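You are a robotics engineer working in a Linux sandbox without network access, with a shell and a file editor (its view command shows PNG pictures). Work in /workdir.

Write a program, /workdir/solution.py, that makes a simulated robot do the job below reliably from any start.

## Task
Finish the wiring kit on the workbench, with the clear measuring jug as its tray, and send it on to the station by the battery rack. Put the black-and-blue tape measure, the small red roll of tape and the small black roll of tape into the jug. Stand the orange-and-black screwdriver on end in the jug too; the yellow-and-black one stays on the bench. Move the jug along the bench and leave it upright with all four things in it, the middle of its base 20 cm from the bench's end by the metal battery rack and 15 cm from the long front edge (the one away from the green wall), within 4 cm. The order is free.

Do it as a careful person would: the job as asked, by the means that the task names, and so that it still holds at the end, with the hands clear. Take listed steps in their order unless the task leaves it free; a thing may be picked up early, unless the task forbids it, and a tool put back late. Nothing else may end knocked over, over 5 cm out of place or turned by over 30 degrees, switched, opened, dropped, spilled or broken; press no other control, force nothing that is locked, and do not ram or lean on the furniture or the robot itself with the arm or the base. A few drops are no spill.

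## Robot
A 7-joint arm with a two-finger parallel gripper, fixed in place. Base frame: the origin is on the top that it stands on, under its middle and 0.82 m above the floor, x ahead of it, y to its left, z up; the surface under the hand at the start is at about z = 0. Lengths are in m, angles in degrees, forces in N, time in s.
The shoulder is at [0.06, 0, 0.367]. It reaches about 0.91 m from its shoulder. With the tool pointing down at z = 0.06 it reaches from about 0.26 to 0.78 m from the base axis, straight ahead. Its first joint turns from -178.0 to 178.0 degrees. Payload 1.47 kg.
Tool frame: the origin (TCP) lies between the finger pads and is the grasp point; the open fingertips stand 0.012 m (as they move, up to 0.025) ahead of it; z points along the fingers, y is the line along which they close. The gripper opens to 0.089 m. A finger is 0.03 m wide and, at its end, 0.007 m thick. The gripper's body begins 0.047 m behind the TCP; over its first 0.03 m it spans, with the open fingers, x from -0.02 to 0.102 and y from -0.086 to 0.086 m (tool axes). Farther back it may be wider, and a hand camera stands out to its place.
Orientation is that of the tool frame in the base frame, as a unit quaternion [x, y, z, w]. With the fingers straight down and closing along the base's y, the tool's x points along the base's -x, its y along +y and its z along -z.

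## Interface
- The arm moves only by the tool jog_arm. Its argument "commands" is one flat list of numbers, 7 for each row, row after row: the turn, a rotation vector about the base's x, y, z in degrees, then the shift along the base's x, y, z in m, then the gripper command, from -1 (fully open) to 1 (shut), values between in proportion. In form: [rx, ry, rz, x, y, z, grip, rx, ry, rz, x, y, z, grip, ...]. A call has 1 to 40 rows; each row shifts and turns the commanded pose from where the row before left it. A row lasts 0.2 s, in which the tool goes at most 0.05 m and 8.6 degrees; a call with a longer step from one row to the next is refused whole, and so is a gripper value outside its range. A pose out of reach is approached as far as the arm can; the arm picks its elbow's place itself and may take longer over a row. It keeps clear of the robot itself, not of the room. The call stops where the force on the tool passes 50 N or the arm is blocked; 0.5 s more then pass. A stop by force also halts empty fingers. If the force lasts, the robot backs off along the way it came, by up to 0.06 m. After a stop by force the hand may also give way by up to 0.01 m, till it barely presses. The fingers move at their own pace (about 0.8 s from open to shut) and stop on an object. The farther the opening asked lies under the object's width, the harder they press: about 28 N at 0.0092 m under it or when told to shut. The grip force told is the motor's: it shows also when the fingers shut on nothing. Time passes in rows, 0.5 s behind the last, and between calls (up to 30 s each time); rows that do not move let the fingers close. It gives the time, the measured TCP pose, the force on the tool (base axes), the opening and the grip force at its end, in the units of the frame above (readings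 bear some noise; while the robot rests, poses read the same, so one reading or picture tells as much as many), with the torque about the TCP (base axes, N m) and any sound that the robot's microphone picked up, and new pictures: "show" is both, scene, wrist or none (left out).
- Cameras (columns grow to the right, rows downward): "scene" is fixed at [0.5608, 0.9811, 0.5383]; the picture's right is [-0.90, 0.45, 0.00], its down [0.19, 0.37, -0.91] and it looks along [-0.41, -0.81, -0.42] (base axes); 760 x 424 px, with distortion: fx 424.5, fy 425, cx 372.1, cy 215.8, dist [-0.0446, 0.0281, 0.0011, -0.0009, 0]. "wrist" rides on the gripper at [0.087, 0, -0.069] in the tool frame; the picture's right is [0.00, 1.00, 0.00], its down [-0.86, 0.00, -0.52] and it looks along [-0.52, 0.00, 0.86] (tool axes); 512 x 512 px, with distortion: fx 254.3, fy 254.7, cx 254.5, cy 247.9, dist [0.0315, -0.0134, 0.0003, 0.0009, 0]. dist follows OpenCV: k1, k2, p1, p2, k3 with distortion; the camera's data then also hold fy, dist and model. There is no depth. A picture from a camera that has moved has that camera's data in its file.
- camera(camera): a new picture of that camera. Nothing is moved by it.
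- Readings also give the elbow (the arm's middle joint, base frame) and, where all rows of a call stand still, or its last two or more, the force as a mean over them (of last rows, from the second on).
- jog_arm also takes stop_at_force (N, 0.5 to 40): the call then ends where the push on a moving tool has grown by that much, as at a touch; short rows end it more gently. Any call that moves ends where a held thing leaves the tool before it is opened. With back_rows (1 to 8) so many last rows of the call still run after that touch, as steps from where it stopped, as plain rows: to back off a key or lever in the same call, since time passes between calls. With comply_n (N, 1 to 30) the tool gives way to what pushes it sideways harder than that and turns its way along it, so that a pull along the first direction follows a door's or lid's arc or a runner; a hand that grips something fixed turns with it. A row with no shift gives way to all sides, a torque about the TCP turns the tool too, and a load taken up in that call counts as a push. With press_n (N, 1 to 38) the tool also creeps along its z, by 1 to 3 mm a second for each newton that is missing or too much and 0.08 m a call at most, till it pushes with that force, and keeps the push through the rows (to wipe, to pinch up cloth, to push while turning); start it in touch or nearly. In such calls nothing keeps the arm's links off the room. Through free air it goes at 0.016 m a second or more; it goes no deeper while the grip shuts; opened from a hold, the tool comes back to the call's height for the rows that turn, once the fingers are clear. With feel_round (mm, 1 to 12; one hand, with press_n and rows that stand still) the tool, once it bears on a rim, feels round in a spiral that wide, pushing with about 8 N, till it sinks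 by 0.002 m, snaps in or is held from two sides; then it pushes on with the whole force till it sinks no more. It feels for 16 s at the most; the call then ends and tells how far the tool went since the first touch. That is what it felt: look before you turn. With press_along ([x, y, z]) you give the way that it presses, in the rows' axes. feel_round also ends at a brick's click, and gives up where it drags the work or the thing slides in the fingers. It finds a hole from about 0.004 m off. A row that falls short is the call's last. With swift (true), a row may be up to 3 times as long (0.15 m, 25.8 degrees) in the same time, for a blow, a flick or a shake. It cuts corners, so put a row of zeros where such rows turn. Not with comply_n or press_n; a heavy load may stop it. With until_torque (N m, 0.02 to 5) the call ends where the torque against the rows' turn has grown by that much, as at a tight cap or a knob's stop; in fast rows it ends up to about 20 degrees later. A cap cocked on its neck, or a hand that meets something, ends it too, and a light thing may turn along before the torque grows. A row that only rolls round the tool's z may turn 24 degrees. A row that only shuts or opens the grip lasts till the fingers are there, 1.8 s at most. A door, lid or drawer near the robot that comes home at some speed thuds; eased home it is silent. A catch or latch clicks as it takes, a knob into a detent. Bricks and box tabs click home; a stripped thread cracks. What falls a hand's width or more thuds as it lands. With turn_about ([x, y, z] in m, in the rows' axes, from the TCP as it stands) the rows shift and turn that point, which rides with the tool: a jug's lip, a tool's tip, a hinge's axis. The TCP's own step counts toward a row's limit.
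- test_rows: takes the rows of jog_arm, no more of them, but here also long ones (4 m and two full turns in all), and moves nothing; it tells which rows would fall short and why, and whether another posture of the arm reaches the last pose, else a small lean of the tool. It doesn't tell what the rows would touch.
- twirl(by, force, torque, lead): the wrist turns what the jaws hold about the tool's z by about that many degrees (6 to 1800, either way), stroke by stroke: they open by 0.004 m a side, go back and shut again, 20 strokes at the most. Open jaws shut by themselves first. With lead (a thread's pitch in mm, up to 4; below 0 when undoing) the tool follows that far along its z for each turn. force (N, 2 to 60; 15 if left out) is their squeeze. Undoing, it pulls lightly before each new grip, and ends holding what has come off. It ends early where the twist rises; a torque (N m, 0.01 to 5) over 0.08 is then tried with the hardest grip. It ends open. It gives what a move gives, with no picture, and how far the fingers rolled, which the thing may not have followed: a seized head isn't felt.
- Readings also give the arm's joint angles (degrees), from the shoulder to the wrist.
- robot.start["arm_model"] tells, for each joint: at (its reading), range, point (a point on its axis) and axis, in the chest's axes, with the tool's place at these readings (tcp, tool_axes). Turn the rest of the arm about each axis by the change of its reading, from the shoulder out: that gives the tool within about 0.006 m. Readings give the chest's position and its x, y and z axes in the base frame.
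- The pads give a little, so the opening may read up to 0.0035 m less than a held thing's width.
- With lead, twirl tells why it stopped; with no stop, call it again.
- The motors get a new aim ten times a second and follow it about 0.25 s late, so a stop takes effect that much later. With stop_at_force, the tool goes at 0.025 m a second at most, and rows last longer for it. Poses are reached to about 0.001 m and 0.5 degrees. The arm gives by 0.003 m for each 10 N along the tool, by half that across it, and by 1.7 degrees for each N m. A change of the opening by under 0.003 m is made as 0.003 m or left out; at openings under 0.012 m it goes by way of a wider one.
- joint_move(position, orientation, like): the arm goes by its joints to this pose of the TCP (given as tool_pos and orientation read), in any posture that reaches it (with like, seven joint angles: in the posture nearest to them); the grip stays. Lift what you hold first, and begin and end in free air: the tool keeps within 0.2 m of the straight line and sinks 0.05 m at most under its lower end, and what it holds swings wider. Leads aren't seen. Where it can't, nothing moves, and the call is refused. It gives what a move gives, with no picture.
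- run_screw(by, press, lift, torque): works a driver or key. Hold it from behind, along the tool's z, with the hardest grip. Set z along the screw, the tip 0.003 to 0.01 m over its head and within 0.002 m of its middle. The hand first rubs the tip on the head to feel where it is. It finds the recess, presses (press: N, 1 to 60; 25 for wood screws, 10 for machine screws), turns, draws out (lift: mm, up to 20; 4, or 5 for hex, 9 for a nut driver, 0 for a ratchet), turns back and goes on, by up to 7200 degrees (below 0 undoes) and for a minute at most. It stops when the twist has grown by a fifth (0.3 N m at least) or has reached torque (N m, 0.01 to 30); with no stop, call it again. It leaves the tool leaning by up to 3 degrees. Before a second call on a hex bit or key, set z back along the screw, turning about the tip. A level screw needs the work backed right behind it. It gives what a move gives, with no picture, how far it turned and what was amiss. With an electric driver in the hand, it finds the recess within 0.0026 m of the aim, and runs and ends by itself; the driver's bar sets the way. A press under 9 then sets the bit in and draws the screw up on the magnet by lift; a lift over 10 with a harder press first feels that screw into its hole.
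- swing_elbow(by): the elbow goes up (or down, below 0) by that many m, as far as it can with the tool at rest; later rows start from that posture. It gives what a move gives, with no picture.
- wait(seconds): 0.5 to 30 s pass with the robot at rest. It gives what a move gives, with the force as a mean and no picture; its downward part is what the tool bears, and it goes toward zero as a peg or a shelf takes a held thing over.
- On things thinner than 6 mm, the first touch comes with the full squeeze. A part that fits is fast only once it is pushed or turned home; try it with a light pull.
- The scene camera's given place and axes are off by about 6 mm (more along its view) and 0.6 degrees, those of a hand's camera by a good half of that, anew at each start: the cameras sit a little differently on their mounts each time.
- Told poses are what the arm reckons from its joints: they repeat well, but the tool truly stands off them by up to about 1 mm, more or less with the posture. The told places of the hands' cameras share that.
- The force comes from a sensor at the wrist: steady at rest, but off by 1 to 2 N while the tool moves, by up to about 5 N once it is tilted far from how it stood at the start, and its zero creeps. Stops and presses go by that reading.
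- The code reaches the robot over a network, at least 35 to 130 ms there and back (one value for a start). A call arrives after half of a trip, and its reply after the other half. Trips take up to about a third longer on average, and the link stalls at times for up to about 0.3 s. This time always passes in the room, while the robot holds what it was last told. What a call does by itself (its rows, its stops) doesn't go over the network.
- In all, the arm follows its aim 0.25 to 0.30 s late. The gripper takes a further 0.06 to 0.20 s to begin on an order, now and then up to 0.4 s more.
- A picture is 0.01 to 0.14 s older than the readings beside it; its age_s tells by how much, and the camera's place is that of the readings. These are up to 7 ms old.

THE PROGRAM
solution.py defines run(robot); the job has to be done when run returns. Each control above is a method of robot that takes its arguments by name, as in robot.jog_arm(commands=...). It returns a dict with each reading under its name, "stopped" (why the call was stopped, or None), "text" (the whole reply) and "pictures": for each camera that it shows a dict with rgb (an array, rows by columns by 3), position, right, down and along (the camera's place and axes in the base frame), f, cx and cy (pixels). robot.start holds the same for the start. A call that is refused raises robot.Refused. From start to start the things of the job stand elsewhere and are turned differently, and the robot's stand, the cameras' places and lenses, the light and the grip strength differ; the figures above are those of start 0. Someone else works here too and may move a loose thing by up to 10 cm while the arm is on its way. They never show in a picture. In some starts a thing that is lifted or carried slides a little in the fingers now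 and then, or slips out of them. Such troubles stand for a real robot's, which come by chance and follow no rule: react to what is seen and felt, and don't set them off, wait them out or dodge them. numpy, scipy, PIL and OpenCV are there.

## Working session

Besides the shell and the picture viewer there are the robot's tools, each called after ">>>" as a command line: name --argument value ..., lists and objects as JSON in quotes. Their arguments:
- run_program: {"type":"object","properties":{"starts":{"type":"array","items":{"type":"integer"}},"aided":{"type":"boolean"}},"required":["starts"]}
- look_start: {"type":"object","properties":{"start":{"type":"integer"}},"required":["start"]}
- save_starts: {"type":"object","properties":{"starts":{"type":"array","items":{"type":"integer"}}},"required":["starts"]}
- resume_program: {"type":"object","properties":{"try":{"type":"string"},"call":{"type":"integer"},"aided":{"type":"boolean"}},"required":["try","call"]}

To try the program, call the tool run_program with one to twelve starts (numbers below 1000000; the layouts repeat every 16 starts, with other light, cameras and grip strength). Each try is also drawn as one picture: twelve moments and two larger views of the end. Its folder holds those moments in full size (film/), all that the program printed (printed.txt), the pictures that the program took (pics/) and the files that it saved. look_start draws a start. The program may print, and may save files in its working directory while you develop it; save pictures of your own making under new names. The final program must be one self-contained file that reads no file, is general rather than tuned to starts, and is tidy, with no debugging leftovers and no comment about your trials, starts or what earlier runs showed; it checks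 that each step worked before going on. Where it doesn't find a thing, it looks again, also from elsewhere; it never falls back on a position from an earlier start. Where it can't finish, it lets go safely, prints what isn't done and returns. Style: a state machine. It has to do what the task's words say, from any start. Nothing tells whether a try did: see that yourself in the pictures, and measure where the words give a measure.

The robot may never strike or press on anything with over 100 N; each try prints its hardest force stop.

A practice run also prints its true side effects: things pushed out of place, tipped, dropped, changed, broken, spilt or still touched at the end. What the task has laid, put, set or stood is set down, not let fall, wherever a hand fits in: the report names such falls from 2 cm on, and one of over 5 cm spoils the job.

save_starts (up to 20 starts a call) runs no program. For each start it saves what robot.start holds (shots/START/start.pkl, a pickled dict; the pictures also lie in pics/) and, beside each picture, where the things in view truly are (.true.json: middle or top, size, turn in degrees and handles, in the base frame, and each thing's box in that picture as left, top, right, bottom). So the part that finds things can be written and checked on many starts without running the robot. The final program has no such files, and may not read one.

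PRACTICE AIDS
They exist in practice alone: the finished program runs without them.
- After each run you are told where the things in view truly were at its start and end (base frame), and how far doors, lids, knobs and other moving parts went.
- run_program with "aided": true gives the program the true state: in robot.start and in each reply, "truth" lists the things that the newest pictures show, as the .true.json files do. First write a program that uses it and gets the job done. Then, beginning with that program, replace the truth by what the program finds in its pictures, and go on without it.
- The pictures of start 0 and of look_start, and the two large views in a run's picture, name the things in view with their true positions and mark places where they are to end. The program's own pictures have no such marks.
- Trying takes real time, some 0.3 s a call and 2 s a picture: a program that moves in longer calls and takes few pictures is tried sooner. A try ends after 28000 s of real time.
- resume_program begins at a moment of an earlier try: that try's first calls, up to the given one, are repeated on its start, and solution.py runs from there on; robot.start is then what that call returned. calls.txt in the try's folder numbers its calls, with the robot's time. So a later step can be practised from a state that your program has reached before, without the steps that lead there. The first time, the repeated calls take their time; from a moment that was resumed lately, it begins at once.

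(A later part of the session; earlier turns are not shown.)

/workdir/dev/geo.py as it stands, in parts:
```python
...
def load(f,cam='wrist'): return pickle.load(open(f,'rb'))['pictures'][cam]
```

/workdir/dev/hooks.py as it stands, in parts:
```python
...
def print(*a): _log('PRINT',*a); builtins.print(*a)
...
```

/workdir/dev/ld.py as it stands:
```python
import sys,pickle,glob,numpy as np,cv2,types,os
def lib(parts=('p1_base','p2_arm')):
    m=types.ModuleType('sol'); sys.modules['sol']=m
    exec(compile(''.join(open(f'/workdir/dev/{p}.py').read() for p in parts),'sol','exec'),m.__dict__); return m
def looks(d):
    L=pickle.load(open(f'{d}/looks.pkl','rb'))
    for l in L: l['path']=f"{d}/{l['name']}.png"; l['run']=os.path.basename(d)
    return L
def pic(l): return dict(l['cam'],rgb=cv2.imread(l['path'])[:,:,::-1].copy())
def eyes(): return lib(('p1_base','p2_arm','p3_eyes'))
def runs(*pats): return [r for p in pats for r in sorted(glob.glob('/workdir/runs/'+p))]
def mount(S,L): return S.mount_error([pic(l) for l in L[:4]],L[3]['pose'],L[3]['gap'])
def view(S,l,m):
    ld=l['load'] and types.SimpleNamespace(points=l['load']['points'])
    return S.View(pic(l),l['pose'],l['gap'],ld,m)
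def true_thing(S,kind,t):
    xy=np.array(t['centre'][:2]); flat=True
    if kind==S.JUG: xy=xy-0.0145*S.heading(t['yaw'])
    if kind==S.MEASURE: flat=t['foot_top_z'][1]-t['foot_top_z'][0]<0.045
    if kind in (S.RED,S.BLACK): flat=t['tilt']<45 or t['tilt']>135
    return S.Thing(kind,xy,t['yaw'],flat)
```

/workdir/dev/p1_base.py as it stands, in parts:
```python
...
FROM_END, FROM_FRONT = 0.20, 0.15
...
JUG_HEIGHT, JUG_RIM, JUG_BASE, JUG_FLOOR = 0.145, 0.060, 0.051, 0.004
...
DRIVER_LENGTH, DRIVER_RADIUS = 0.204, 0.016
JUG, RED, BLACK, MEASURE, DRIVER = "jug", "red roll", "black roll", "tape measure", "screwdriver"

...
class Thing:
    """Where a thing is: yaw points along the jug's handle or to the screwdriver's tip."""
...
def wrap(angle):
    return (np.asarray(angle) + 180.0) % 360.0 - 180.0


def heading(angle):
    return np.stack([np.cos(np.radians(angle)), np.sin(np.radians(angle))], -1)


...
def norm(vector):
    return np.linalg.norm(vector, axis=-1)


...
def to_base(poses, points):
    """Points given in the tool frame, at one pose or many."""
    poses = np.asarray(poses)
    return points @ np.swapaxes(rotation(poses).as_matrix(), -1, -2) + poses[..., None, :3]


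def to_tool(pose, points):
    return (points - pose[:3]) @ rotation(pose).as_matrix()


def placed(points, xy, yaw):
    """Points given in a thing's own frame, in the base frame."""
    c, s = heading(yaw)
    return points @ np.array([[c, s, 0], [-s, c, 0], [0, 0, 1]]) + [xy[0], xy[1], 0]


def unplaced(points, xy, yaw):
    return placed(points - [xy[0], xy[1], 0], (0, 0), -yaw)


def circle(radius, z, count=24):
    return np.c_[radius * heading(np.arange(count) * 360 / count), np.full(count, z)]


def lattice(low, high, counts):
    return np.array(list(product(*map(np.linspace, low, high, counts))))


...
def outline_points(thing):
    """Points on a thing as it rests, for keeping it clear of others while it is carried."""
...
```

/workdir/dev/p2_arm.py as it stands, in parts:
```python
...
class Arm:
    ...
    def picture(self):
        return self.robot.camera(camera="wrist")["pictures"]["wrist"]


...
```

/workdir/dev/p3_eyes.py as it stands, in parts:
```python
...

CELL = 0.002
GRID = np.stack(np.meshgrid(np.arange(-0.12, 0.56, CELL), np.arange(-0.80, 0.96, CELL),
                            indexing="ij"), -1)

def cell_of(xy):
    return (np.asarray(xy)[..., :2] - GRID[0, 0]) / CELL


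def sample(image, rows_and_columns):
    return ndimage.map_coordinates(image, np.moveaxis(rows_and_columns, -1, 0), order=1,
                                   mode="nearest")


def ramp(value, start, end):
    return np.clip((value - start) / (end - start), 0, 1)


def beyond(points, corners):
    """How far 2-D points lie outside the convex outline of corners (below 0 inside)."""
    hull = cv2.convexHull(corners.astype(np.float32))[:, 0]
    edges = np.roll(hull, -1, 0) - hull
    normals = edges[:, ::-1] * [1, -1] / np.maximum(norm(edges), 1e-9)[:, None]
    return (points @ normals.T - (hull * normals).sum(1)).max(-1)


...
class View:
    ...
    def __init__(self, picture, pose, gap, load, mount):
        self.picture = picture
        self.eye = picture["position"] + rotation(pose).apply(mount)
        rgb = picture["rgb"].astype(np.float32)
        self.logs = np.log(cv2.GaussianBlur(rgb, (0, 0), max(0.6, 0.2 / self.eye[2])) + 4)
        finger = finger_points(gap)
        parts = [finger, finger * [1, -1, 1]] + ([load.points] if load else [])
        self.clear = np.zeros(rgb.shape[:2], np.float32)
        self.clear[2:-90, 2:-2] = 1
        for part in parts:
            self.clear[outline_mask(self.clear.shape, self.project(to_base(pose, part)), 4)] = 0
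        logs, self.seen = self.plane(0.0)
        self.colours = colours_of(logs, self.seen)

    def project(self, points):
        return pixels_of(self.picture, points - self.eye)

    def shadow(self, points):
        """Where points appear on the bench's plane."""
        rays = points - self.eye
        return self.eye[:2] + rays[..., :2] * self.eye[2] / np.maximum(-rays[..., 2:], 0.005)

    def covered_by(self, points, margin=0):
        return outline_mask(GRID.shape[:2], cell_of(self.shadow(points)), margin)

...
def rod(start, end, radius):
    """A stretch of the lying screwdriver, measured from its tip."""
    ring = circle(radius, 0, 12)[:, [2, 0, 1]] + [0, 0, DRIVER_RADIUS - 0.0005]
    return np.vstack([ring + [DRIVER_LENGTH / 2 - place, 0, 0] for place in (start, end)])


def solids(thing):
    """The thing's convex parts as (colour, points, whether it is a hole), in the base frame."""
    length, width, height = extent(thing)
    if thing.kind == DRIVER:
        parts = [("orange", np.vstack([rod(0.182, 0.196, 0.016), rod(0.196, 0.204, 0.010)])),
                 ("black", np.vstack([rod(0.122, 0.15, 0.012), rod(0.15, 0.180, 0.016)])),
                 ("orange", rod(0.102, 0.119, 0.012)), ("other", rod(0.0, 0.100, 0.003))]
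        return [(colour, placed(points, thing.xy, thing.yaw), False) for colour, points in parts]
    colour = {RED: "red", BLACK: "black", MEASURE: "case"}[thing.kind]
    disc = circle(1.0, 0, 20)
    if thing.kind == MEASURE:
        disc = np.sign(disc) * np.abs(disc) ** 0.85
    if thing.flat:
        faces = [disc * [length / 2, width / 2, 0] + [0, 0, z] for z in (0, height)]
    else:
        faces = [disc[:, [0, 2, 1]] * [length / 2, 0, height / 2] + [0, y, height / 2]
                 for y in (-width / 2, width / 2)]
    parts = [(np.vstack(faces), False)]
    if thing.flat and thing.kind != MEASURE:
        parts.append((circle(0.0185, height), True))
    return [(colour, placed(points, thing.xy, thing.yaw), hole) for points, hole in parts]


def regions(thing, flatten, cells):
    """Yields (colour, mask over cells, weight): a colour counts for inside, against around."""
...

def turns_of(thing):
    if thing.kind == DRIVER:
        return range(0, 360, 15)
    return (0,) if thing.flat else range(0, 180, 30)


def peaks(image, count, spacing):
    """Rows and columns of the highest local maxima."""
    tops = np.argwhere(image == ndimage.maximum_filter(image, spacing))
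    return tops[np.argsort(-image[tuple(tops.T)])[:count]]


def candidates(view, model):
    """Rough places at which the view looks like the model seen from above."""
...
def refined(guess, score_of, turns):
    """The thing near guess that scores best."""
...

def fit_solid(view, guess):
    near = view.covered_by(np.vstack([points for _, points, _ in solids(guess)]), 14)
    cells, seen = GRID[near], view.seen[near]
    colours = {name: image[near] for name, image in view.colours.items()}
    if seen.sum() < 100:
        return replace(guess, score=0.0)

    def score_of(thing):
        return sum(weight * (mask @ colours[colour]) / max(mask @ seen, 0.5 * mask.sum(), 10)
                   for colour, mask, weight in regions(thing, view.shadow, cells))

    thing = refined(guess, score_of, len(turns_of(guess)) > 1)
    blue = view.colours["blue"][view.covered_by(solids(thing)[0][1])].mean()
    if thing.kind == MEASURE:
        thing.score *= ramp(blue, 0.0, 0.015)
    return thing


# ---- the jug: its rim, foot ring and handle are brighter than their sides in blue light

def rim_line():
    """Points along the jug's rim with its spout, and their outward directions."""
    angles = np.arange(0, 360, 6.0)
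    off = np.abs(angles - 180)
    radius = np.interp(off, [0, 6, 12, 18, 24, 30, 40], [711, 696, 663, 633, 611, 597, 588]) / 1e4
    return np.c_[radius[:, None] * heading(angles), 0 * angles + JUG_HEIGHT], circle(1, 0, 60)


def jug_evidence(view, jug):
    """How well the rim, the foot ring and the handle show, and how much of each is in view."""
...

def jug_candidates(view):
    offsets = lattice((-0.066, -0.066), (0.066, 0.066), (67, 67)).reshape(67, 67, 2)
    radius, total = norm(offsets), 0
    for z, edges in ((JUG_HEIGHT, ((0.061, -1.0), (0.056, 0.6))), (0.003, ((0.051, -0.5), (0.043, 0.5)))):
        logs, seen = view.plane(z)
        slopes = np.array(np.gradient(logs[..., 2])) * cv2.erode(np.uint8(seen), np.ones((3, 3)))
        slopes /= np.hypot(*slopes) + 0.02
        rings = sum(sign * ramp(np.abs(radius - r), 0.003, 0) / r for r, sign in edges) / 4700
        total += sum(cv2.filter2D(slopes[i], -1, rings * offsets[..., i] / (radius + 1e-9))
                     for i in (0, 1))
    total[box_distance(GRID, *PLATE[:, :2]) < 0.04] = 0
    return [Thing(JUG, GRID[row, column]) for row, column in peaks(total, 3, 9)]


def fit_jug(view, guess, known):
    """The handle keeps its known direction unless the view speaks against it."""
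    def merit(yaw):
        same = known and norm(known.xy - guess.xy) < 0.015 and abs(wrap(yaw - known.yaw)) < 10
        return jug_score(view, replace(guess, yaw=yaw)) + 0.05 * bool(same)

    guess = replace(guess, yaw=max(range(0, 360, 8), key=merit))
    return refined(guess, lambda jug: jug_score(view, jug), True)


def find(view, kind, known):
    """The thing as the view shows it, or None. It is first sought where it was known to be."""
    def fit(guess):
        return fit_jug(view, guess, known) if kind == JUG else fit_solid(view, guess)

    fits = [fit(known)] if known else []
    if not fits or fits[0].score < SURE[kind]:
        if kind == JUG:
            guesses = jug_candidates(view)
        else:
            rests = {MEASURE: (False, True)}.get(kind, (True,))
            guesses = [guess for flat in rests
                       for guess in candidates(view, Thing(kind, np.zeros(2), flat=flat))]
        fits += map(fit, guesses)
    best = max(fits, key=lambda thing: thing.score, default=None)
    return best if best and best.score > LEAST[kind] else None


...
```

View /workdir/v/a.png

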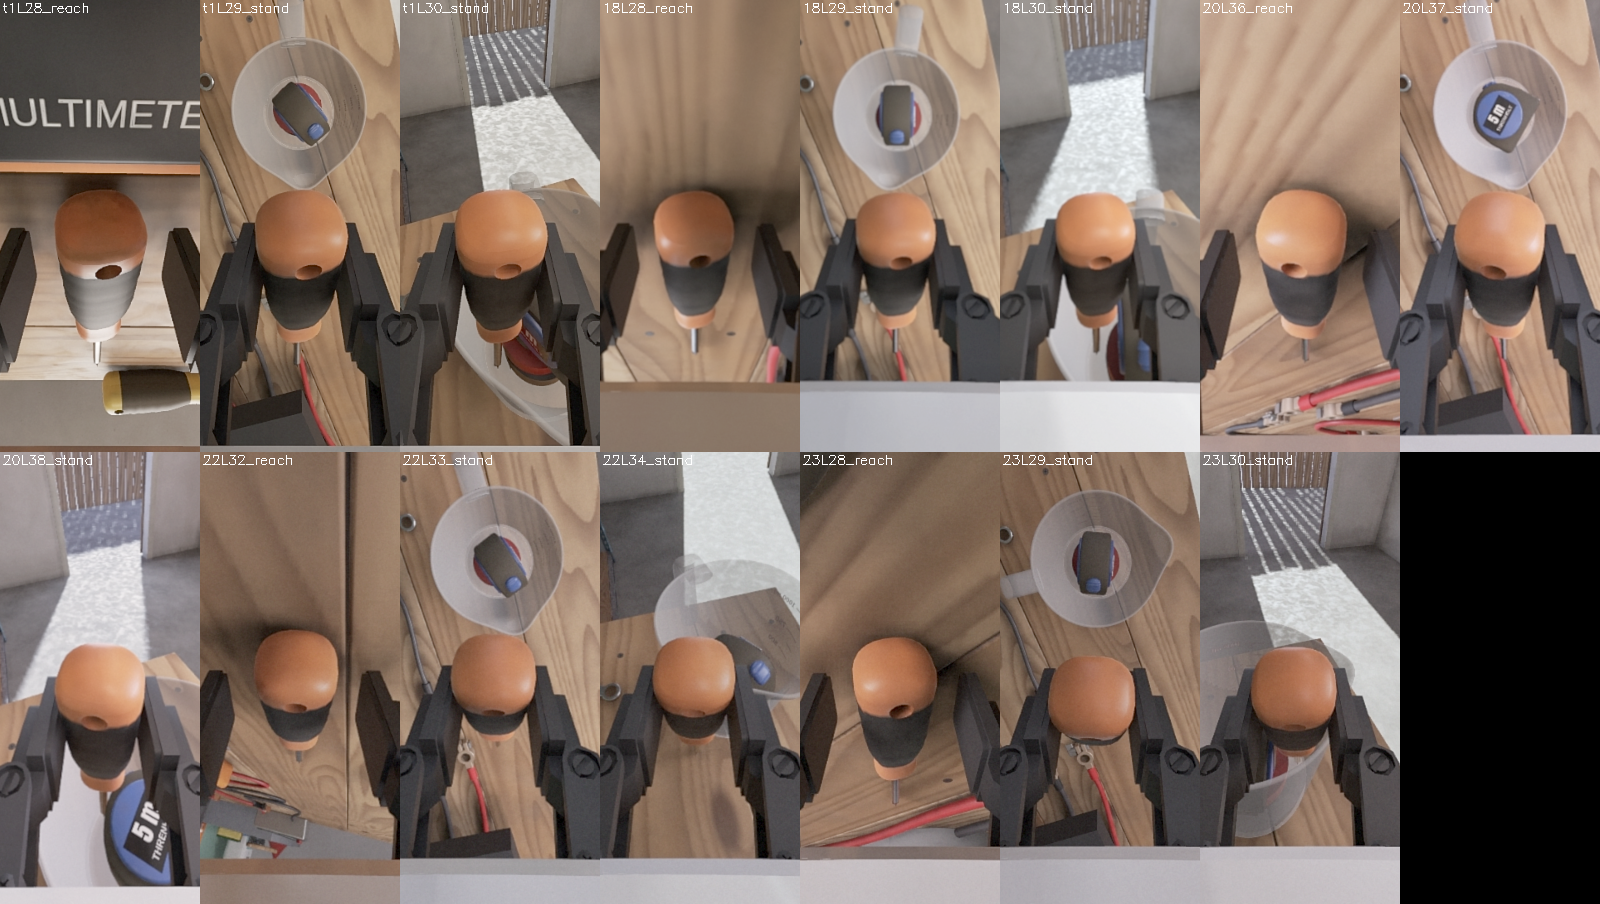

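```bash
cd /workdir; python - <<'EOF'
p='dev/p3_eyes.py'; s=open(p).read()
s=s.replace('''        parts = [("orange", np.vstack([rod(0.182, 0.196, 0.016), rod(0.196, 0.204, 0.010)])),
                 ("black", np.vstack([rod(0.122, 0.15, 0.012), rod(0.15, 0.180, 0.016)])),
                 ("orange", rod(0.102, 0.119, 0.012)), ("other", rod(0.0, 0.100, 0.003))]''',
'''        parts = [("orange", np.vstack([rod(0.189, 0.199, 0.015), rod(0.199, 0.205, 0.010)])),
                 ("black", np.vstack([rod(0.128, 0.155, 0.012), rod(0.155, 0.184, 0.016)])),
                 ("orange", rod(0.104, 0.124, 0.012)), ("other", rod(0.002, 0.100, 0.003))]''')
s=s.replace('''        disc = np.sign(disc) * np.abs(disc) ** 0.85
''','''        disc = np.sign(disc) * np.abs(disc) ** np.where(disc[:, 1:2] > 0, 0.9, 0.2) * [0.92, 1, 0]
''')
old=s[s.index("def turns_of(thing):"):s.index("def peaks(")]
s=s.replace(old,'''def turns_of(thing):
    if thing.kind == DRIVER:
        return range(0, 360, 15)
    if thing.flat:
        return range(0, 360, 30) if thing.kind == MEASURE else (0,)
    return range(0, 180, 30)


''')
old=s[s.index("def fit_solid(view, guess):"):s.index("# ---- the jug")]
s=s.replace(old,'''def fit_solid(view, guess):
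    """The best match near guess; all but the screwdriver are tried in every turn."""
    variants = [guess] + [replace(guess, yaw=yaw) for yaw in turns_of(guess) if guess.kind != DRIVER]
    near = view.covered_by(np.vstack([outline_points(thing) for thing in variants]), 14)
    stride = 1 + np.count_nonzero(near) // 6000
    cells, seen = GRID[near][::stride], view.seen[near][::stride]
    colours = {name: image[near][::stride] for name, image in view.colours.items()}
    if seen.sum() < 100:
        return replace(guess, score=0.0)

    def score_of(thing):
        return sum(weight * (mask @ colours[colour]) / max(mask @ seen, 0.75 * mask.sum(), 10)
                   for colour, mask, weight in regions(thing, view.shadow, cells))

    thing = refined(max(variants, key=score_of), score_of, len(turns_of(guess)) > 1)
    if thing.kind == MEASURE:
        inside = beyond(cells, view.shadow(solids(thing)[0][1])) < 0.003
        thing.score *= ramp(colours["blue"] @ inside / (inside.sum() + 1), 0.0, 0.01)
    return thing


''')
open(p,'w').write(s)
EOF
cat > /tmp/t.py <<'EOF'
import sys,re; sys.path.insert(0,'/workdir/dev')
from ld import *
from dataclasses import replace
S=eyes(); R=[]; rng=np.random.default_rng(0)
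for d in runs(*sys.argv[2:]):
    L=looks(d); m=mount(S,L); known=None
    for l in L:
        if S.JUG not in l['known'] or (l['load'] and l['load']['thing']['kind']==S.JUG) or l['pose'][4]>45: continue
        v=view(S,l,m); t=true_thing(S,S.JUG,l['known'][S.JUG])
        ev=S.jug_evidence(v,t)
        if ev[1,0]<0.15: continue
        f=S.fit_jug(v,t,None)
        w=S.fit_jug(v,replace(t,xy=t.xy+rng.uniform(0.03,0.1)*S.heading(rng.uniform(0,360))),None)
        R.append((d[-2:],l['name'],bool(l['load']),l['pose'][2],ev[1],f.score,S.norm(f.xy-t.xy),float(S.wrap(f.yaw-t.yaw)),w.score if S.norm(w.xy-t.xy)>0.01 else 0,S.jug_evidence(v,replace(f,yaw=t.yaw))[0],S.jug_evidence(v,f)[0]))
pickle.dump(R,open(f'/tmp/j{sys.argv[1]}.pkl','wb'))
EOF
(OMP_NUM_THREADS=1 python /tmp/t.py A 007_start1 '008_start1*' 008_start20 & OMP_NUM_THREADS=1 python /tmp/t.py B '008_start2[1-4]'; wait)
cat > /tmp/r.py <<'EOF'
import pickle,numpy as np,collections
R=pickle.load(open('/tmp/jA.pkl','rb'))+pickle.load(open('/tmp/jB.pkl','rb'))
G=collections.defaultdict(list)
for r in R:
    st=r[1][4:]; st='reach_x' if st.startswith('reach') and 'jug' not in st else st[:9] if 'reach' in st else st[:5]
    G[st,round(r[3]*10)].append(r)
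for k,A in sorted(G.items()):
    q=lambda i,p,m=1:np.round(np.percentile([abs(a[i])*m for a in A],p),2).tolist()
    print(k,len(A),'rim',np.round(np.median([a[4] for a in A],0),2),'score',q(5,(0,10,50)),'err',q(6,(50,100),1000),'yawbad',sum(abs(a[7])>15 for a in A),'wrong',q(8,(50,100)))
for r in R:
    if abs(r[7])>15 and r[4][2]>0.6: print(r[0],r[1],np.round(r[4],2),round(r[5],2),round(r[7]),np.round(r[9],2),np.round(r[10],2))
EOF
python /tmp/r.py
```

```text
('check', 3) 47 rim [1. 1. 1.] score [0.44, 0.56, 0.68] err [1.68, 3.59] yawbad 6 wrong [0.17, 0.28]
('check', 4) 11 rim [1. 1. 1.] score [0.4, 0.55, 0.61] err [1.98, 4.36] yawbad 1 wrong [0.14, 0.21]
('reach_jug', 1) 11 rim [0.39 1.   0.25] score [0.29, 0.3, 0.51] err [1.1, 3.16] yawbad 5 wrong [0.18, 0.27]
('reach_jug', 2) 11 rim [0.82 1.   1.  ] score [0.39, 0.41, 0.6] err [1.42, 2.82] yawbad 2 wrong [0.21, 0.28]
('reach_jug', 3) 11 rim [1. 1. 1.] score [0.38, 0.45, 0.63] err [1.51, 2.38] yawbad 1 wrong [0.15, 0.22]
('reach_x', 3) 16 rim [0.33 0.77 0.08] score [0.16, 0.31, 0.61] err [2.51, 4.13] yawbad 13 wrong [0.21, 0.34]
('recov', 3) 1 rim [0.26 0.35 0.  ] score [0.55, 0.55, 0.55] err [1.94, 1.94] yawbad 1 wrong [0.22, 0.22]
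('stand', 3) 9 rim [0.82 1.   1.  ] score [0.58, 0.64, 0.71] err [1.93, 2.95] yawbad 0 wrong [0.19, 0.27]
('stow_', 1) 25 rim [0.32 0.72 0.58] score [0.52, 0.58, 0.76] err [0.95, 3.52] yawbad 14 wrong [0.19, 0.34]
('stow_', 2) 26 rim [0.57 1.   1.  ] score [0.47, 0.66, 0.78] err [1.27, 2.45] yawbad 8 wrong [0.18, 0.35]
('stow_', 3) 1 rim [0.57 0.45 1.  ] score [0.88, 0.88, 0.88] err [3.79, 3.79] yawbad 0 wrong [0.21, 0.21]
('surve', 4) 24 rim [0.62 0.97 0.56] score [0.19, 0.4, 0.58] err [2.27, 7.22] yawbad 13 wrong [0.15, 0.33]
t1 L13_stow_red [0.58 1.   1.  ] 0.8 120 [0.47 0.74 0.87] [0.46 0.79 0.81]
16 L07_stow_black [0.55 1.   1.  ] 0.76 -150 [0.48 0.91 1.  ] [0.33 0.92 0.  ]
16 L20_stow_tape [0.37 0.7  0.89] 0.78 -108 [0.24 0.6  0.54] [0.26 0.6  0.  ]
16 L47_check_jug_screwdriver [1. 1. 1.] 0.44 73 [0.62 0.27 1.  ] [0.54 0.26 0.48]
16 L48_check_jug_screwdriver [1. 1. 1.] 0.4 75 [0.64 0.27 1.  ] [0.46 0.28 0.43]
18 L02_survey_None [1. 1. 1.] 0.54 -100 [0.44 0.76 0.98] [0.41 0.76 0.59]
18 L07_stow_black [0.57 1.   1.  ] 0.8 149 [0.42 0.81 0.96] [0.44 0.84 0.  ]
18 L16_reach_tape [0.53 1.   1.  ] 0.62 -132 [0.43 0.62 0.93] [0.37 0.62 0.5 ]
18 L20_stow_tape [0.33 0.72 0.92] 0.58 -131 [0.12 0.34 0.85] [0.22 0.37 0.  ]
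18 L21_check_stowed_tape [1. 1. 1.] 0.45 -90 [0.63 0.26 0.99] [0.54 0.26 0.52]
19 L20_stow_tape [0.52 0.52 1.  ] 0.69 127 [0.39 0.4  0.85] [0.29 0.4  0.  ]
20 L01_survey_None [0.73 1.   1.  ] 0.49 174 [0.19 0.64 0.78] [0.15 0.65 0.91]
20 L07_stow_black [0.57 1.   1.  ] 0.69 -156 [0.38 0.73 1.  ] [0.36 0.75 0.  ]
20 L08_stow_black [0.3  0.74 1.  ] 0.6 -165 [0.02 0.46 0.89] [0.18 0.47 0.  ]
20 L10_reach_red [1.   1.   0.67] 0.23 70 [0.29 0.21 0.64] [0.21 0.21 0.36]
20 L23_stow_tape [0.55 1.   1.  ] 0.47 -67 [0.39 0.31 0.91] [0.38 0.33 0.28]
20 L24_stow_tape [0.25 0.64 0.67] 0.52 41 [0.18 0.31 0.68] [0.19 0.31 0.12]
20 L27_reach_jug [0.83 1.   1.  ] 0.41 40 [0.59 0.1  0.95] [0.46 0.16 0.49]
21 L24_reach_jug [0.42 1.   0.75] 0.52 177 [0.23 0.36 0.33] [0.32 0.37 0.  ]
22 L02_survey_None [1. 1. 1.] 0.47 177 [0.43 0.52 0.6 ] [0.36 0.54 0.75]
22 L26_reach_jug [0.96 1.   1.  ] 0.38 178 [0.44 0.15 0.26] [0.37 0.16 0.8 ]
22 L30_reach_screwdriver [0.25 1.   1.  ] 0.16 -167 [-0.01  0.15  0.29] [-0.02  0.14  0.37]
22 L38_reach_jug [0.82 1.   1.  ] 0.65 -23 [0.71 0.38 0.49] [0.66 0.42 0.65]
23 L09_check_stowed_black [1. 1. 1.] 0.65 65 [0.64 0.76 0.53] [0.51 0.75 0.97]
23 L15_check_stowed_red [1. 1. 1.] 0.58 57 [0.55 0.65 0.42] [0.43 0.65 0.97]
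23 L19_stow_tape [0.7  0.71 1.  ] 0.49 138 [0.26 0.53 0.49] [0.19 0.54 0.65]
23 L21_check_stowed_tape [1. 1. 1.] 0.47 57 [0.6  0.24 0.39] [0.48 0.22 0.93]
23 L35_reach_jug [0.39 1.   0.67] 0.4 99 [0.2  0.25 0.55] [0.16 0.27 0.48]
24 L04_reach_black [0.66 1.   1.  ] 0.67 179 [0.56 0.84 0.83] [0.3  0.84 0.49]
```

```bash
cd /workdir; python - <<'EOF'
p='dev/p3_eyes.py'; s=open(p).read()
old=s[s.index("def rim_line():"):s.index("def jug_candidates(view):")]
s=s.replace(old,'''def rim_line(angles):
    """Points along the jug's rim with its spout, and their outward directions."""
    radius = np.interp(np.abs(angles - 180), [0, 6, 12, 18, 24, 30, 40],
                       [0.0711, 0.0696, 0.0663, 0.0633, 0.0611, 0.0597, 0.0588])
    outward = np.c_[heading(angles), 0 * angles]
    return radius[:, None] * outward + [0, 0, JUG_HEIGHT], outward


def jug_evidence(view, jug):
    """How well rim, foot ring, handle and spout show, and how much of each is in view."""
    pixel = max(0.001, norm(np.r_[jug.xy, JUG_HEIGHT] - view.eye) / view.picture["f"])
    rim, outward = rim_line(np.arange(0, 360, 6.0))
    spout, ahead = rim_line(np.arange(162, 199, 3.0))
    arch = np.array([[0.066, 0, 0.137], [0.073, 0, 0.137], [0.080, 0, 0.136],
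                     [0.087, 0, 0.133], [0.093, 0, 0.127], [0.098, 0, 0.115]])
    lines = ((rim, outward, 0, 2.6 * pixel), (circle(0.047, 0.003, 40), circle(1, 0, 40), 0, 0.007),
             (arch, np.array([0, 1, 0]), 0.006, 0.015), (spout, ahead, 0, 2.6 * pixel))
    evidence = []
    for points, across, inner, outer in lines:
        probes = np.array([[points + reach * across, points - reach * across]
                           for reach in (inner, outer)])
        pixels = view.project(placed(probes, jug.xy, jug.yaw))
        on, off = sample(view.logs[..., 2], pixels)
        clear = sample(view.clear, pixels).min(0)
        evidence.append((np.mean(np.tanh((on - off) / 0.08) * clear), clear.mean()))
    return np.array(evidence).T


def jug_score(view, jug):
    shown, in_view = jug_evidence(view, jug) @ [0.58, 0.3, 0.12, 0]
    return shown / max(in_view, 0.4)


''')
old=s[s.index("def fit_jug(view, guess, known):"):s.index("def find(view, kind, known):")]
s=s.replace(old,'''def fit_jug(view, guess, known):
    """The handle keeps its known direction unless the view clearly speaks for another."""
    def centred(jug):
        return refined(jug, lambda moved: jug_score(view, moved), False)

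    def merit(yaw):
        shown, in_view = jug_evidence(view, replace(jug, yaw=yaw)) @ [0, 0, 1, 1.3]
        turned = abs(wrap(yaw - known.yaw)) if known and norm(known.xy - jug.xy) < 0.015 else 180
        return shown - 0.3 * in_view - min(turned / 60, 0.4)

    jug = centred(guess)
    return centred(replace(jug, yaw=max(guess.yaw + np.arange(-180, 180, 3), key=merit)))


''')
open(p,'w').write(s)
EOF
cat > /tmp/t.py <<'EOF'
import sys,re; sys.path.insert(0,'/workdir/dev')
from ld import *
from dataclasses import replace
S=eyes(); R=[]; rng=np.random.default_rng(0)
for d in runs(*sys.argv[2:]):
    L=looks(d); m=mount(S,L); known=None
    for l in L:
        if S.JUG not in l['known'] or (l['load'] and l['load']['thing']['kind']==S.JUG) or l['pose'][4]>45: continue
        v=view(S,l,m); t=true_thing(S,S.JUG,l['known'][S.JUG])
        ev=S.jug_evidence(v,t)
        if ev[1,0]<0.3: continue
        g=replace(t,xy=t.xy+rng.normal(0,0.002,2),yaw=known.yaw if known else 0)
        f=S.fit_jug(v,g,known); f0=S.fit_jug(v,g,None)
        if f.score>0.38: known=f
        w=S.fit_jug(v,replace(t,xy=t.xy+rng.uniform(0.03,0.1)*S.heading(rng.uniform(0,360))),None)
        R.append((d[-2:],l['name'],bool(l['load']),l['pose'][2],ev[1],f.score,S.norm(f.xy-t.xy),float(S.wrap(f.yaw-t.yaw)),w.score if S.norm(w.xy-t.xy)>0.01 else 0,S.jug_evidence(v,replace(f,yaw=t.yaw))[0],S.jug_evidence(v,f)[0],float(S.wrap(f0.yaw-t.yaw))))
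pickle.dump(R,open(f'/tmp/j{sys.argv[1]}.pkl','wb'))
EOF
(OMP_NUM_THREADS=1 python /tmp/t.py A 007_start1 '008_start1*' 008_start20 & OMP_NUM_THREADS=1 python /tmp/t.py B '008_start2[1-4]'; wait); sed -i "s/'yawbad',sum(abs(a\[7\])>15 for a in A)/'yawbad',sum(abs(a[7])>15 for a in A),sum(abs(a[11])>15 for a in A)/; s/ and r\[4\]\[2\]>0.6//" /tmp/r.py; python /tmp/r.py
```

```text
('check', 3) 47 rim [1. 1. 1. 1.] score [0.54, 0.58, 0.67] err [1.75, 3.33] yawbad 0 0 wrong [0.16, 0.25]
('check', 4) 11 rim [1. 1. 1. 1.] score [0.18, 0.52, 0.61] err [2.01, 10.45] yawbad 0 0 wrong [0.17, 0.26]
('reach_jug', 1) 11 rim [0.39 1.   0.25 0.  ] score [0.34, 0.4, 0.51] err [1.18, 3.27] yawbad 0 4 wrong [0.17, 0.25]
('reach_jug', 2) 11 rim [0.82 1.   1.   0.45] score [0.4, 0.41, 0.6] err [1.46, 2.85] yawbad 0 0 wrong [0.16, 0.22]
('reach_jug', 3) 11 rim [1. 1. 1. 1.] score [0.41, 0.44, 0.61] err [1.57, 2.49] yawbad 0 1 wrong [0.16, 0.2]
('reach_x', 3) 9 rim [0.56 0.89 0.08 1.  ] score [0.37, 0.41, 0.73] err [2.39, 4.88] yawbad 2 4 wrong [0.19, 0.3]
('stand', 3) 9 rim [0.82 1.   1.   0.33] score [0.56, 0.63, 0.7] err [2.04, 2.95] yawbad 0 0 wrong [0.19, 0.24]
('stow_', 1) 17 rim [0.33 0.72 0.33 0.5 ] score [0.67, 0.7, 0.77] err [1.41, 3.25] yawbad 0 1 wrong [0.21, 0.48]
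('stow_', 2) 26 rim [0.57 1.   1.   0.14] score [0.59, 0.66, 0.77] err [1.56, 2.39] yawbad 0 3 wrong [0.17, 0.28]
('stow_', 3) 1 rim [0.57 0.45 1.   0.65] score [0.86, 0.86, 0.86] err [3.75, 3.75] yawbad 0 0 wrong [0.14, 0.14]
('surve', 4) 18 rim [0.94 1.   1.   1.  ] score [0.19, 0.41, 0.59] err [2.19, 15.08] yawbad 4 5 wrong [0.16, 0.25]
t1 L01_survey_None [0.7 1.  0.  1. ] 0.6 -113 [0.34 0.82 0.   0.16] [0.29 0.8  0.69 0.12]
t1 L02_survey_None [1. 1. 1. 1.] 0.56 -119 [0.67 0.51 0.38 0.25] [ 0.5   0.52  0.93 -0.17]
t1 L03_survey_None [0.38 0.61 0.   1.  ] 0.44 -119 [0.03 0.52 0.   0.09] [0.06 0.52 0.39 0.  ]
t1 L10_reach_red [0.32 0.58 0.   1.  ] 0.62 -110 [0.06 0.51 0.01 0.1 ] [0.09 0.52 0.38 0.  ]
22 L01_survey_None [0.88 1.   0.58 1.  ] 0.58 -87 [0.29 0.85 0.57 0.06] [0.34 0.85 0.45 0.28]
22 L10_reach_red [0.64 1.   0.33 1.  ] 0.47 90 [0.06 0.77 0.42 0.  ] [0.08 0.77 0.83 0.  ]
```

```bash
cd /workdir; python - <<'EOF'
p='dev/p3_eyes.py'; s=open(p).read()
s=s[:s.index("def find(view, kind, known):")]
s=s.replace('''    if thing.kind == MEASURE:
        inside = beyond(cells, view.shadow(solids(thing)[0][1])) < 0.003
        thing.score *= ramp(colours["blue"] @ inside / (inside.sum() + 1), 0.0, 0.01)
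    return thing
''','''    inside = beyond(cells, view.shadow(solids(thing)[0][1])) < 0.003
    blue = colours["blue"] @ inside / (inside.sum() + 1)
    thing.score *= ramp(blue, 0.0, 0.01) if thing.kind == MEASURE else ramp(blue, 0.05, 0.02)
    return thing
''')
s=s.replace("        self.picture = picture\n","        self.picture, self.pose = picture, pose\n")
s+='''def find(view, kind, known):
    """The thing as the view shows it, or None. Where it was before, a weaker match will do."""
    rests = (False, True) if kind == MEASURE else (True,)

    def best_fit(guesses):
        fits = [fit_jug(view, guess, known) if kind == JUG else fit_solid(view, guess)
                for guess in guesses]
        return max(fits, key=lambda thing: thing.score, default=Thing(kind, np.zeros(2)))

    there = best_fit([replace(known, flat=flat) for flat in rests if known])
    if there.score > GOOD_MATCH:
        return there
    anywhere = best_fit(jug_candidates(view) if kind == JUG else
                        [guess for flat in rests
                         for guess in candidates(view, Thing(kind, np.zeros(2), flat=flat))])
    if anywhere.score > GOOD_MATCH:
        return anywhere
    return there if there.score > WEAK_MATCH else None


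# ---- what is in the jug and in the hand

def in_jug(view, jug, *colours):
    """Where the colours show through the jug's mouth, without thin lines."""
    at = np.r_[jug.xy, 0]
    pile = view.covered_by(at + np.vstack([circle(JUG_BASE - 0.004, z) for z in (0, 0.10)]))
    mouth = view.covered_by(at + circle(JUG_RIM, JUG_HEIGHT))
    coloured = np.max([view.colours[name] for name in colours], 0) > 0.5
    return ndimage.binary_opening(coloured & pile & mouth, np.ones((3, 3)))


def shows_in_jug(view, jug, kind):
    colour, least = {RED: ("red", 3e-4), BLACK: ("black", 3e-4), MEASURE: ("blue", 5e-5)}[kind]
    return in_jug(view, jug, colour).sum() * CELL ** 2 > least


def room_at_wall(view, jug, angles):
    """For each direction, how far the jug's contents are from a shaft that stands by the wall."""
    distance = ndimage.distance_transform_edt(~in_jug(view, jug, "case", "red")) * CELL
    spots = np.c_[jug.xy + SHAFT_SPOT * heading(angles), 0 * angles]
    return np.min([sample(distance, cell_of(view.shadow(spots + [0, 0, z]))) * (1 - z / view.eye[2])
                   for z in (0.02, 0.04, 0.07, 0.10)], 0)


def find_standing(view, jug):
    """The screwdriver standing in the jug, or None: its butt looms large above the rim."""
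    above = view.covered_by(np.r_[jug.xy, 0] + circle(0.10, 0.19))
    orange = ndimage.binary_opening((view.colours["orange"] > 0.5) & above, np.ones((5, 5)))
    labels, _ = ndimage.label(orange)
    butt = orange & (labels == np.argmax(np.bincount(labels.flat, orange.flat)))
    scale = 1 - 0.19 / view.eye[2]
    if butt.sum() * (CELL * scale) ** 2 < 3.5e-4:
        return None
    return Thing(DRIVER, view.eye[:2] + (GRID[butt].mean(0) - view.eye[:2]) * scale, flat=False)


def tip_shift(view, load):
    """How far the held screwdriver's tip is off along the tool's z, or None if that doesn't show.

    The two ends of the black grip give the line of the handle's top side.
    """
    def row_of(from_tip, height):
        point = placed(np.array([DRIVER_LENGTH / 2 - from_tip, 0, height]), load.thing.xy,
                       load.thing.yaw)
        return view.project(to_base(view.pose, to_tool(load.pose, point) * [1, 0, 1]))[0]

    (first, column), (last, _) = row_of(0.203, 0.022).astype(int), row_of(0.104, 0.027).astype(int)
    strip = view.logs[first:last + 5, column - 12:column + 13]
    warmth = np.median(strip[..., 0] - strip[..., 2], 1)
    darkness = np.cumsum(np.percentile(warmth, 80) - 0.4 - warmth)
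    end = np.argmax(darkness - np.minimum.accumulate(darkness))
    start = np.argmin(darkness[:end + 1])
    if end - start < 10:
        return None
    heights = np.linspace(0.07, -0.01, 17)
    butt, collar = (np.interp(first + row, [-row_of(from_tip, z)[0] for z in heights], heights)
                    for row, from_tip in ((start, 0.187), (end, 0.135)))
    return first + start, first + end, row_of(0.187, 0.031)[0], row_of(0.135, 0.029)[0], last


class Bench:
    """A map of where the bench's top is bare wood, and its corner by the battery rack."""

    def __init__(self):
        self.bare = np.zeros(GRID.shape[:2], np.float32)
        self.distance = np.ones_like(self.bare)
        self.corner, self.yaw = None, 0.0

    def note(self, view, things):
        """Bare wood counts toward 1 and all else toward -1, but for the things of the job."""
        seen = view.seen.copy()
        for thing in things:
            seen &= ~view.covered_by(outline_points(thing), 3)
        weight = seen * np.where(self.bare == 0, 1.0, 0.5)
        self.bare += weight * (1 - 2 * view.colours["other"] - self.bare)
        clutter = ndimage.binary_opening(self.bare < -0.2, np.ones((2, 2)))
        if self.corner is not None:
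            clutter &= self.from_corner(GRID).max(-1) < -0.008
        self.distance = CELL * (ndimage.distance_transform_edt(~clutter)
                                - ndimage.distance_transform_edt(clutter))

    def find_corner(self):
        """The front edge faces away from the robot, and the rack's end is to the robot's left."""
        offsets = lattice((-0.24, -0.24, 0), (0.24, 0.24, 0), (241, 241, 1)).reshape(241, 241, 3)
        best = 0.6
        for yaw in range(-10, 11):
            along = unplaced(offsets, (0, 0), yaw)[..., :2]
            outside = along.max(-1)
            kernel = -np.sign(outside) * (np.abs(outside) < 0.02) * (along.min(-1) > -0.2)
            scores = cv2.filter2D(self.bare, -1, kernel / np.abs(kernel).sum(),
                                  borderType=cv2.BORDER_CONSTANT)
            if scores.max() > best:
                best, self.yaw = scores.max(), yaw
                self.corner = GRID[np.unravel_index(scores.argmax(), scores.shape)]
        self.score = best
        return self.corner is not None

    def from_corner(self, xy):
        return (xy - self.corner) @ heading([self.yaw, self.yaw + 90]).T

    def inboard(self, xy, margin):
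        """The nearest place that is at least margin from the bench's front edge and its end."""
        return self.corner + np.minimum(self.from_corner(xy), -margin) @ heading([self.yaw,
                                                                                  self.yaw + 90])

    def goal(self):
        return self.inboard(self.corner, np.array([FROM_FRONT, FROM_END]))

    def room(self, points):
        """How far the low ones of the points are from whatever else lies on the bench."""
        return sample(self.distance, cell_of(points[points[:, 2] < 0.035])).min(initial=1.0)
'''
s=s.replace('''CELL = 0.002
''','''CELL = 0.002
GOOD_MATCH, WEAK_MATCH = 0.5, 0.36
''')
open(p,'w').write(s)
p='dev/p1_base.py'; s=open(p).read()
s=s.replace("JUG, RED, BLACK, MEASURE, DRIVER =","SHAFT_SPOT = 0.042\nJUG, RED, BLACK, MEASURE, DRIVER =")
open(p,'w').write(s)
p='dev/ld.py'; s=open(p).read()
s=s.replace("ld=l['load'] and types.SimpleNamespace(points=l['load']['points'])","ld=load(S,l)")
s+='''
def load(S,l): return l['load'] and types.SimpleNamespace(**dict(l['load'],thing=S.Thing(**l['load']['thing'])))
'''
open(p,'w').write(s)
EOF
cat > /tmp/t.py <<'EOF'
import sys,time; sys.path.insert(0,'/workdir/dev')
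from ld import *
S=eyes(); ims=[]
for d in runs(*sys.argv[2:]):
    L=looks(d); m=mount(S,L); b=S.Bench(); out=[d[-8:]]
    for l in L[:4]:
        b.note(view(S,l,m),[true_thing(S,k,t) for k,t in L[3]['known'].items() if k!='spare'])
    t0=time.time(); ok=b.find_corner(); out+=[ok,b.yaw,'%.2f %.1fs'%(b.score,time.time()-t0),np.round(1000*(b.goal()-L[3]['goal']))]
    ims.append(np.uint8(127+127*b.bare))
    for l in L:
        if 'check_stowed' in l['name'] or 'reach_jug' in l['name'] and l['pose'][2]>0.28 or l is L[1]:
            v=view(S,l,m); j=true_thing(S,S.JUG,l['known'][S.JUG]); out.append(l['name'][4:5]+str([int(S.in_jug(v,j,c).sum()*4) for c in ('black','red','blue')]))
    print(*out)
    for l in L:
        if S.JUG not in l['known']: continue
        j=true_thing(S,S.JUG,l['known'][S.JUG])
        if 'check_jug' in l['name']:
            v=view(S,l,m); f=S.find_standing(v,j); t=l['known'][S.DRIVER]; print('   ',l['name'],f and np.round(f.xy-j.xy,3),t['tilt'],t['foot_top_z'])
        if 'stand' in l['name']:
            v=view(S,l,m); f=S.fit_jug(v,j,j); r=S.tip_shift(v,load(S,l)); print('   ',l['name'],r and np.round(r),'jug %.2f e%.0f'%(f.score,1000*S.norm(f.xy-j.xy)),np.round(S.jug_evidence(v,f)[1],2),np.int32(1000*S.room_at_wall(v,j,np.arange(0,360,30))) if l['pose'][4]<45 else '')
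cv2.imwrite(f'/workdir/v/m{sys.argv[1]}.png',np.vstack(ims))
EOF
(OMP_NUM_THREADS=1 python /tmp/t.py A 007_start1 '008_start1*' 008_start20 >/tmp/a.txt & OMP_NUM_THREADS=1 python /tmp/t.py B '008_start2[1-4]' > /tmp/b.txt; wait); cat /tmp/a.txt /tmp/b.txt; python -c "
import cv2,numpy as np
a=cv2.imread('/workdir/v/mA.png')[:1020];b=cv2.imread('/workdir/v/mB.png')[:1020];cv2.imwrite('/workdir/v/a.png',cv2.resize(np.hstack([a,b]),None,fx=.8,fy=.8))"
```

```text
7_start1 True 0 0.99 0.5s [ 2. -2.] s[1952, 0, 0] c[4240, 0, 0] c[2300, 2232, 0] c[6224, 620, 348] r[4968, 48, 264]
    L25_check_jug_jug None 0 [0.0, 0.031]
    L29_stand_screwdriver [340. 387. 334. 390. 408.] jug 0.76 e2 [0.81 1.   1.   0.  ] [ 0  0  0  3  5  6 10 13  9  0  0  0]
    L30_stand_screwdriver [339. 388. 333. 390. 407.] jug 0.27 e3 [0.31 0.   0.   0.  ] 
    L31_check_jug_screwdriver [-0.002 -0.057] 73 [-0.004, 0.197]
    L32_check_jug_screwdriver [-0.002 -0.058] 73 [-0.004, 0.197]
_start16 True 0 1.00 0.5s [ 6. -4.] s[0, 0, 0] c[2936, 0, 0] c[988, 2204, 0] c[6220, 136, 492] r[5940, 0, 1404]
    L25_check_jug_jug None 0 [0.0, 0.031]
    L45_stand_screwdriver [299. 378. 292. 376. 407.] jug 0.70 e3 [0.77 0.95 1.   0.26] [ 0  2  0  0  8  6  5  7 15 16 24 14]
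    L46_stand_screwdriver [298. 377. 290. 374. 405.] jug 0.16 e3 [0.3 0.  0.  0. ] 
    L47_check_jug_screwdriver [-0.009 -0.05 ] 97 [-0.005, 0.196]
    L48_check_jug_screwdriver [-0.009 -0.051] 97 [-0.005, 0.196]
_start18 True 0 1.00 0.5s [ 4. -2.] s[0, 0, 0] c[2032, 0, 0] c[212, 2092, 0] c[5028, 120, 280] r[4600, 0, 1128]
    L25_check_jug_jug None 0 [0.0, 0.031]
    L29_stand_screwdriver [329. 374. 323. 376. 394.] jug 0.67 e2 [0.84 1.   1.   0.  ] [ 2 10  2  1  8 10  9  5  1  0 11 13]
    L30_stand_screwdriver [330. 397. 321. 374. 393.] jug 0.53 e2 [0.3 0.  0.5 0. ] 
    L31_check_jug_screwdriver [-0.029 -0.044] 106 [-0.006, 0.201]
    L32_check_jug_screwdriver [-0.03  -0.044] 106 [-0.006, 0.201]
_start19 True 0 0.93 0.5s [ 2. -4.] s[408, 0, 0] c[2064, 0, 0] c[276, 2168, 0] c[5252, 220, 308] r[4824, 696, 848]
    L25_check_jug_jug None 0 [0.0, 0.031]
    L29_stand_screwdriver [316. 363. 313. 367. 386.] jug 0.57 e2 [0.8 1.  1.  1. ] [ 0  5  8  8 10 10 11  7  0  0  7  1]
    L30_stand_screwdriver [316. 364. 311. 366. 385.] jug 0.34 e5 [0.35 0.   1.   0.  ] 
    L31_check_jug_screwdriver [ 0.003 -0.049] 102 [-0.003, 0.206]
    L32_check_jug_screwdriver [ 0.002 -0.049] 102 [-0.003, 0.206]
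_start20 True 0 0.99 0.5s [ 4. -4.] s[0, 0, 0] c[2628, 0, 0] c[180, 2132, 0] c[5972, 0, 2468] r[4360, 0, 2328]
    L29_check_jug_jug None 0 [0.0, 0.031]
    L37_stand_screwdriver [339. 385. 332. 386. 404.] jug 0.65 e2 [0.82 1.   1.   0.  ] [0 0 0 1 5 6 5 4 0 0 1 0]
    L38_stand_screwdriver [338. 385. 330. 385. 403.] jug 0.32 e1 [0.22 0.   0.   0.  ] 
    L39_check_jug_screwdriver [-0.042 -0.026] 105 [-0.004, 0.203]
    L40_check_jug_screwdriver [-0.042 -0.027] 105 [-0.004, 0.203]
_start21 True 0 1.00 0.5s [ 4. -2.] s[0, 0, 0] c[2240, 0, 0] c[476, 2068, 0] c[5724, 0, 504] r[4708, 708, 992]
    L25_check_jug_jug None 0 [0.0, 0.031]
    L29_stand_screwdriver [319. 368. 314. 371. 390.] jug 0.72 e3 [0.79 1.   0.83 1.  ] [11  0  3  6 12 14 12  6  0  0 10 16]
    L30_stand_screwdriver [319. 368. 311. 368. 388.] jug 0.35 e3 [0.3 0.  1.  0. ] 
    L31_check_jug_screwdriver [-0.035 -0.044] 106 [-0.001, 0.205]
    L32_check_jug_screwdriver [-0.035 -0.044] 106 [-0.001, 0.205]
_start22 True 0 1.00 0.5s [6. 0.] s[444, 0, 0] c[3380, 0, 0] c[860, 2160, 0] c[5848, 424, 332] r[4248, 0, 244] r[5224, 208, 364]
    L29_check_jug_jug None 0 [0.0, 0.031]
    L33_stand_screwdriver [323. 342. 316. 353. 365.] jug 0.65 e1 [0.79 1.   1.   0.04] [ 0  5  9  4  6  8 11 12 10  0  0  4]
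    L34_stand_screwdriver [326. 344. 315. 353. 364.] jug 0.52 e2 [0.68 0.   1.   0.58] 
    L35_check_jug_screwdriver None 173 [-0.02, 0.035]
    L36_check_jug_screwdriver None 173 [-0.02, 0.035]
    L40_check_jug_jug None 173 [-0.02, 0.035]
    L41_check_jug_jug None 173 [-0.02, 0.035]
_start23 True 0 0.99 0.4s [4. 0.] s[236, 0, 0] c[2328, 0, 0] c[752, 2236, 0] c[5008, 280, 324] r[4140, 764, 896] r[6108, 36, 364]
    L25_check_jug_jug None 0 [0.0, 0.031]
    L29_stand_screwdriver [347. 373. 320. 376. 395.] jug 0.74 e1 [0.82 1.   1.   1.  ] [ 0  6  1  0  7  8 10  3  1  1 13 15]
    L30_stand_screwdriver [338. 397. 318. 374. 393.] jug 0.64 e4 [0.36 0.   1.   0.22] 
    L31_check_jug_screwdriver [ 0.002 -0.051] 107 [-0.004, 0.202]
    L32_check_jug_screwdriver [ 0.003 -0.05 ] 107 [-0.004, 0.202]
    L36_check_jug_jug [-0.011 -0.051] 107 [-0.007, 0.199]
    L37_check_jug_jug [-0.01  -0.052] 107 [-0.007, 0.199]
_start24 True 0 1.00 0.5s [ 6. -2.] s[100, 0, 0] c[2080, 0, 0] c[456, 2164, 0] c[4480, 368, 512] r[4324, 548, 496]
    L25_check_jug_jug None 0 [0.0, 0.031]
    L32_stand_screwdriver [343. 384. 340. 387. 403.] jug 0.83 e1 [1. 1. 1. 1.] [ 0  5  0  0  9 11  9  9  1  1  5  4]
    L33_stand_screwdriver [344. 384. 337. 385. 402.] jug 0.49 e2 [0.22 0.   0.84 0.  ] 
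    L34_check_jug_screwdriver [ 0.004 -0.048] 105 [-0.003, 0.203]
    L35_check_jug_screwdriver [ 0.004 -0.048] 105 [-0.003, 0.203]
```

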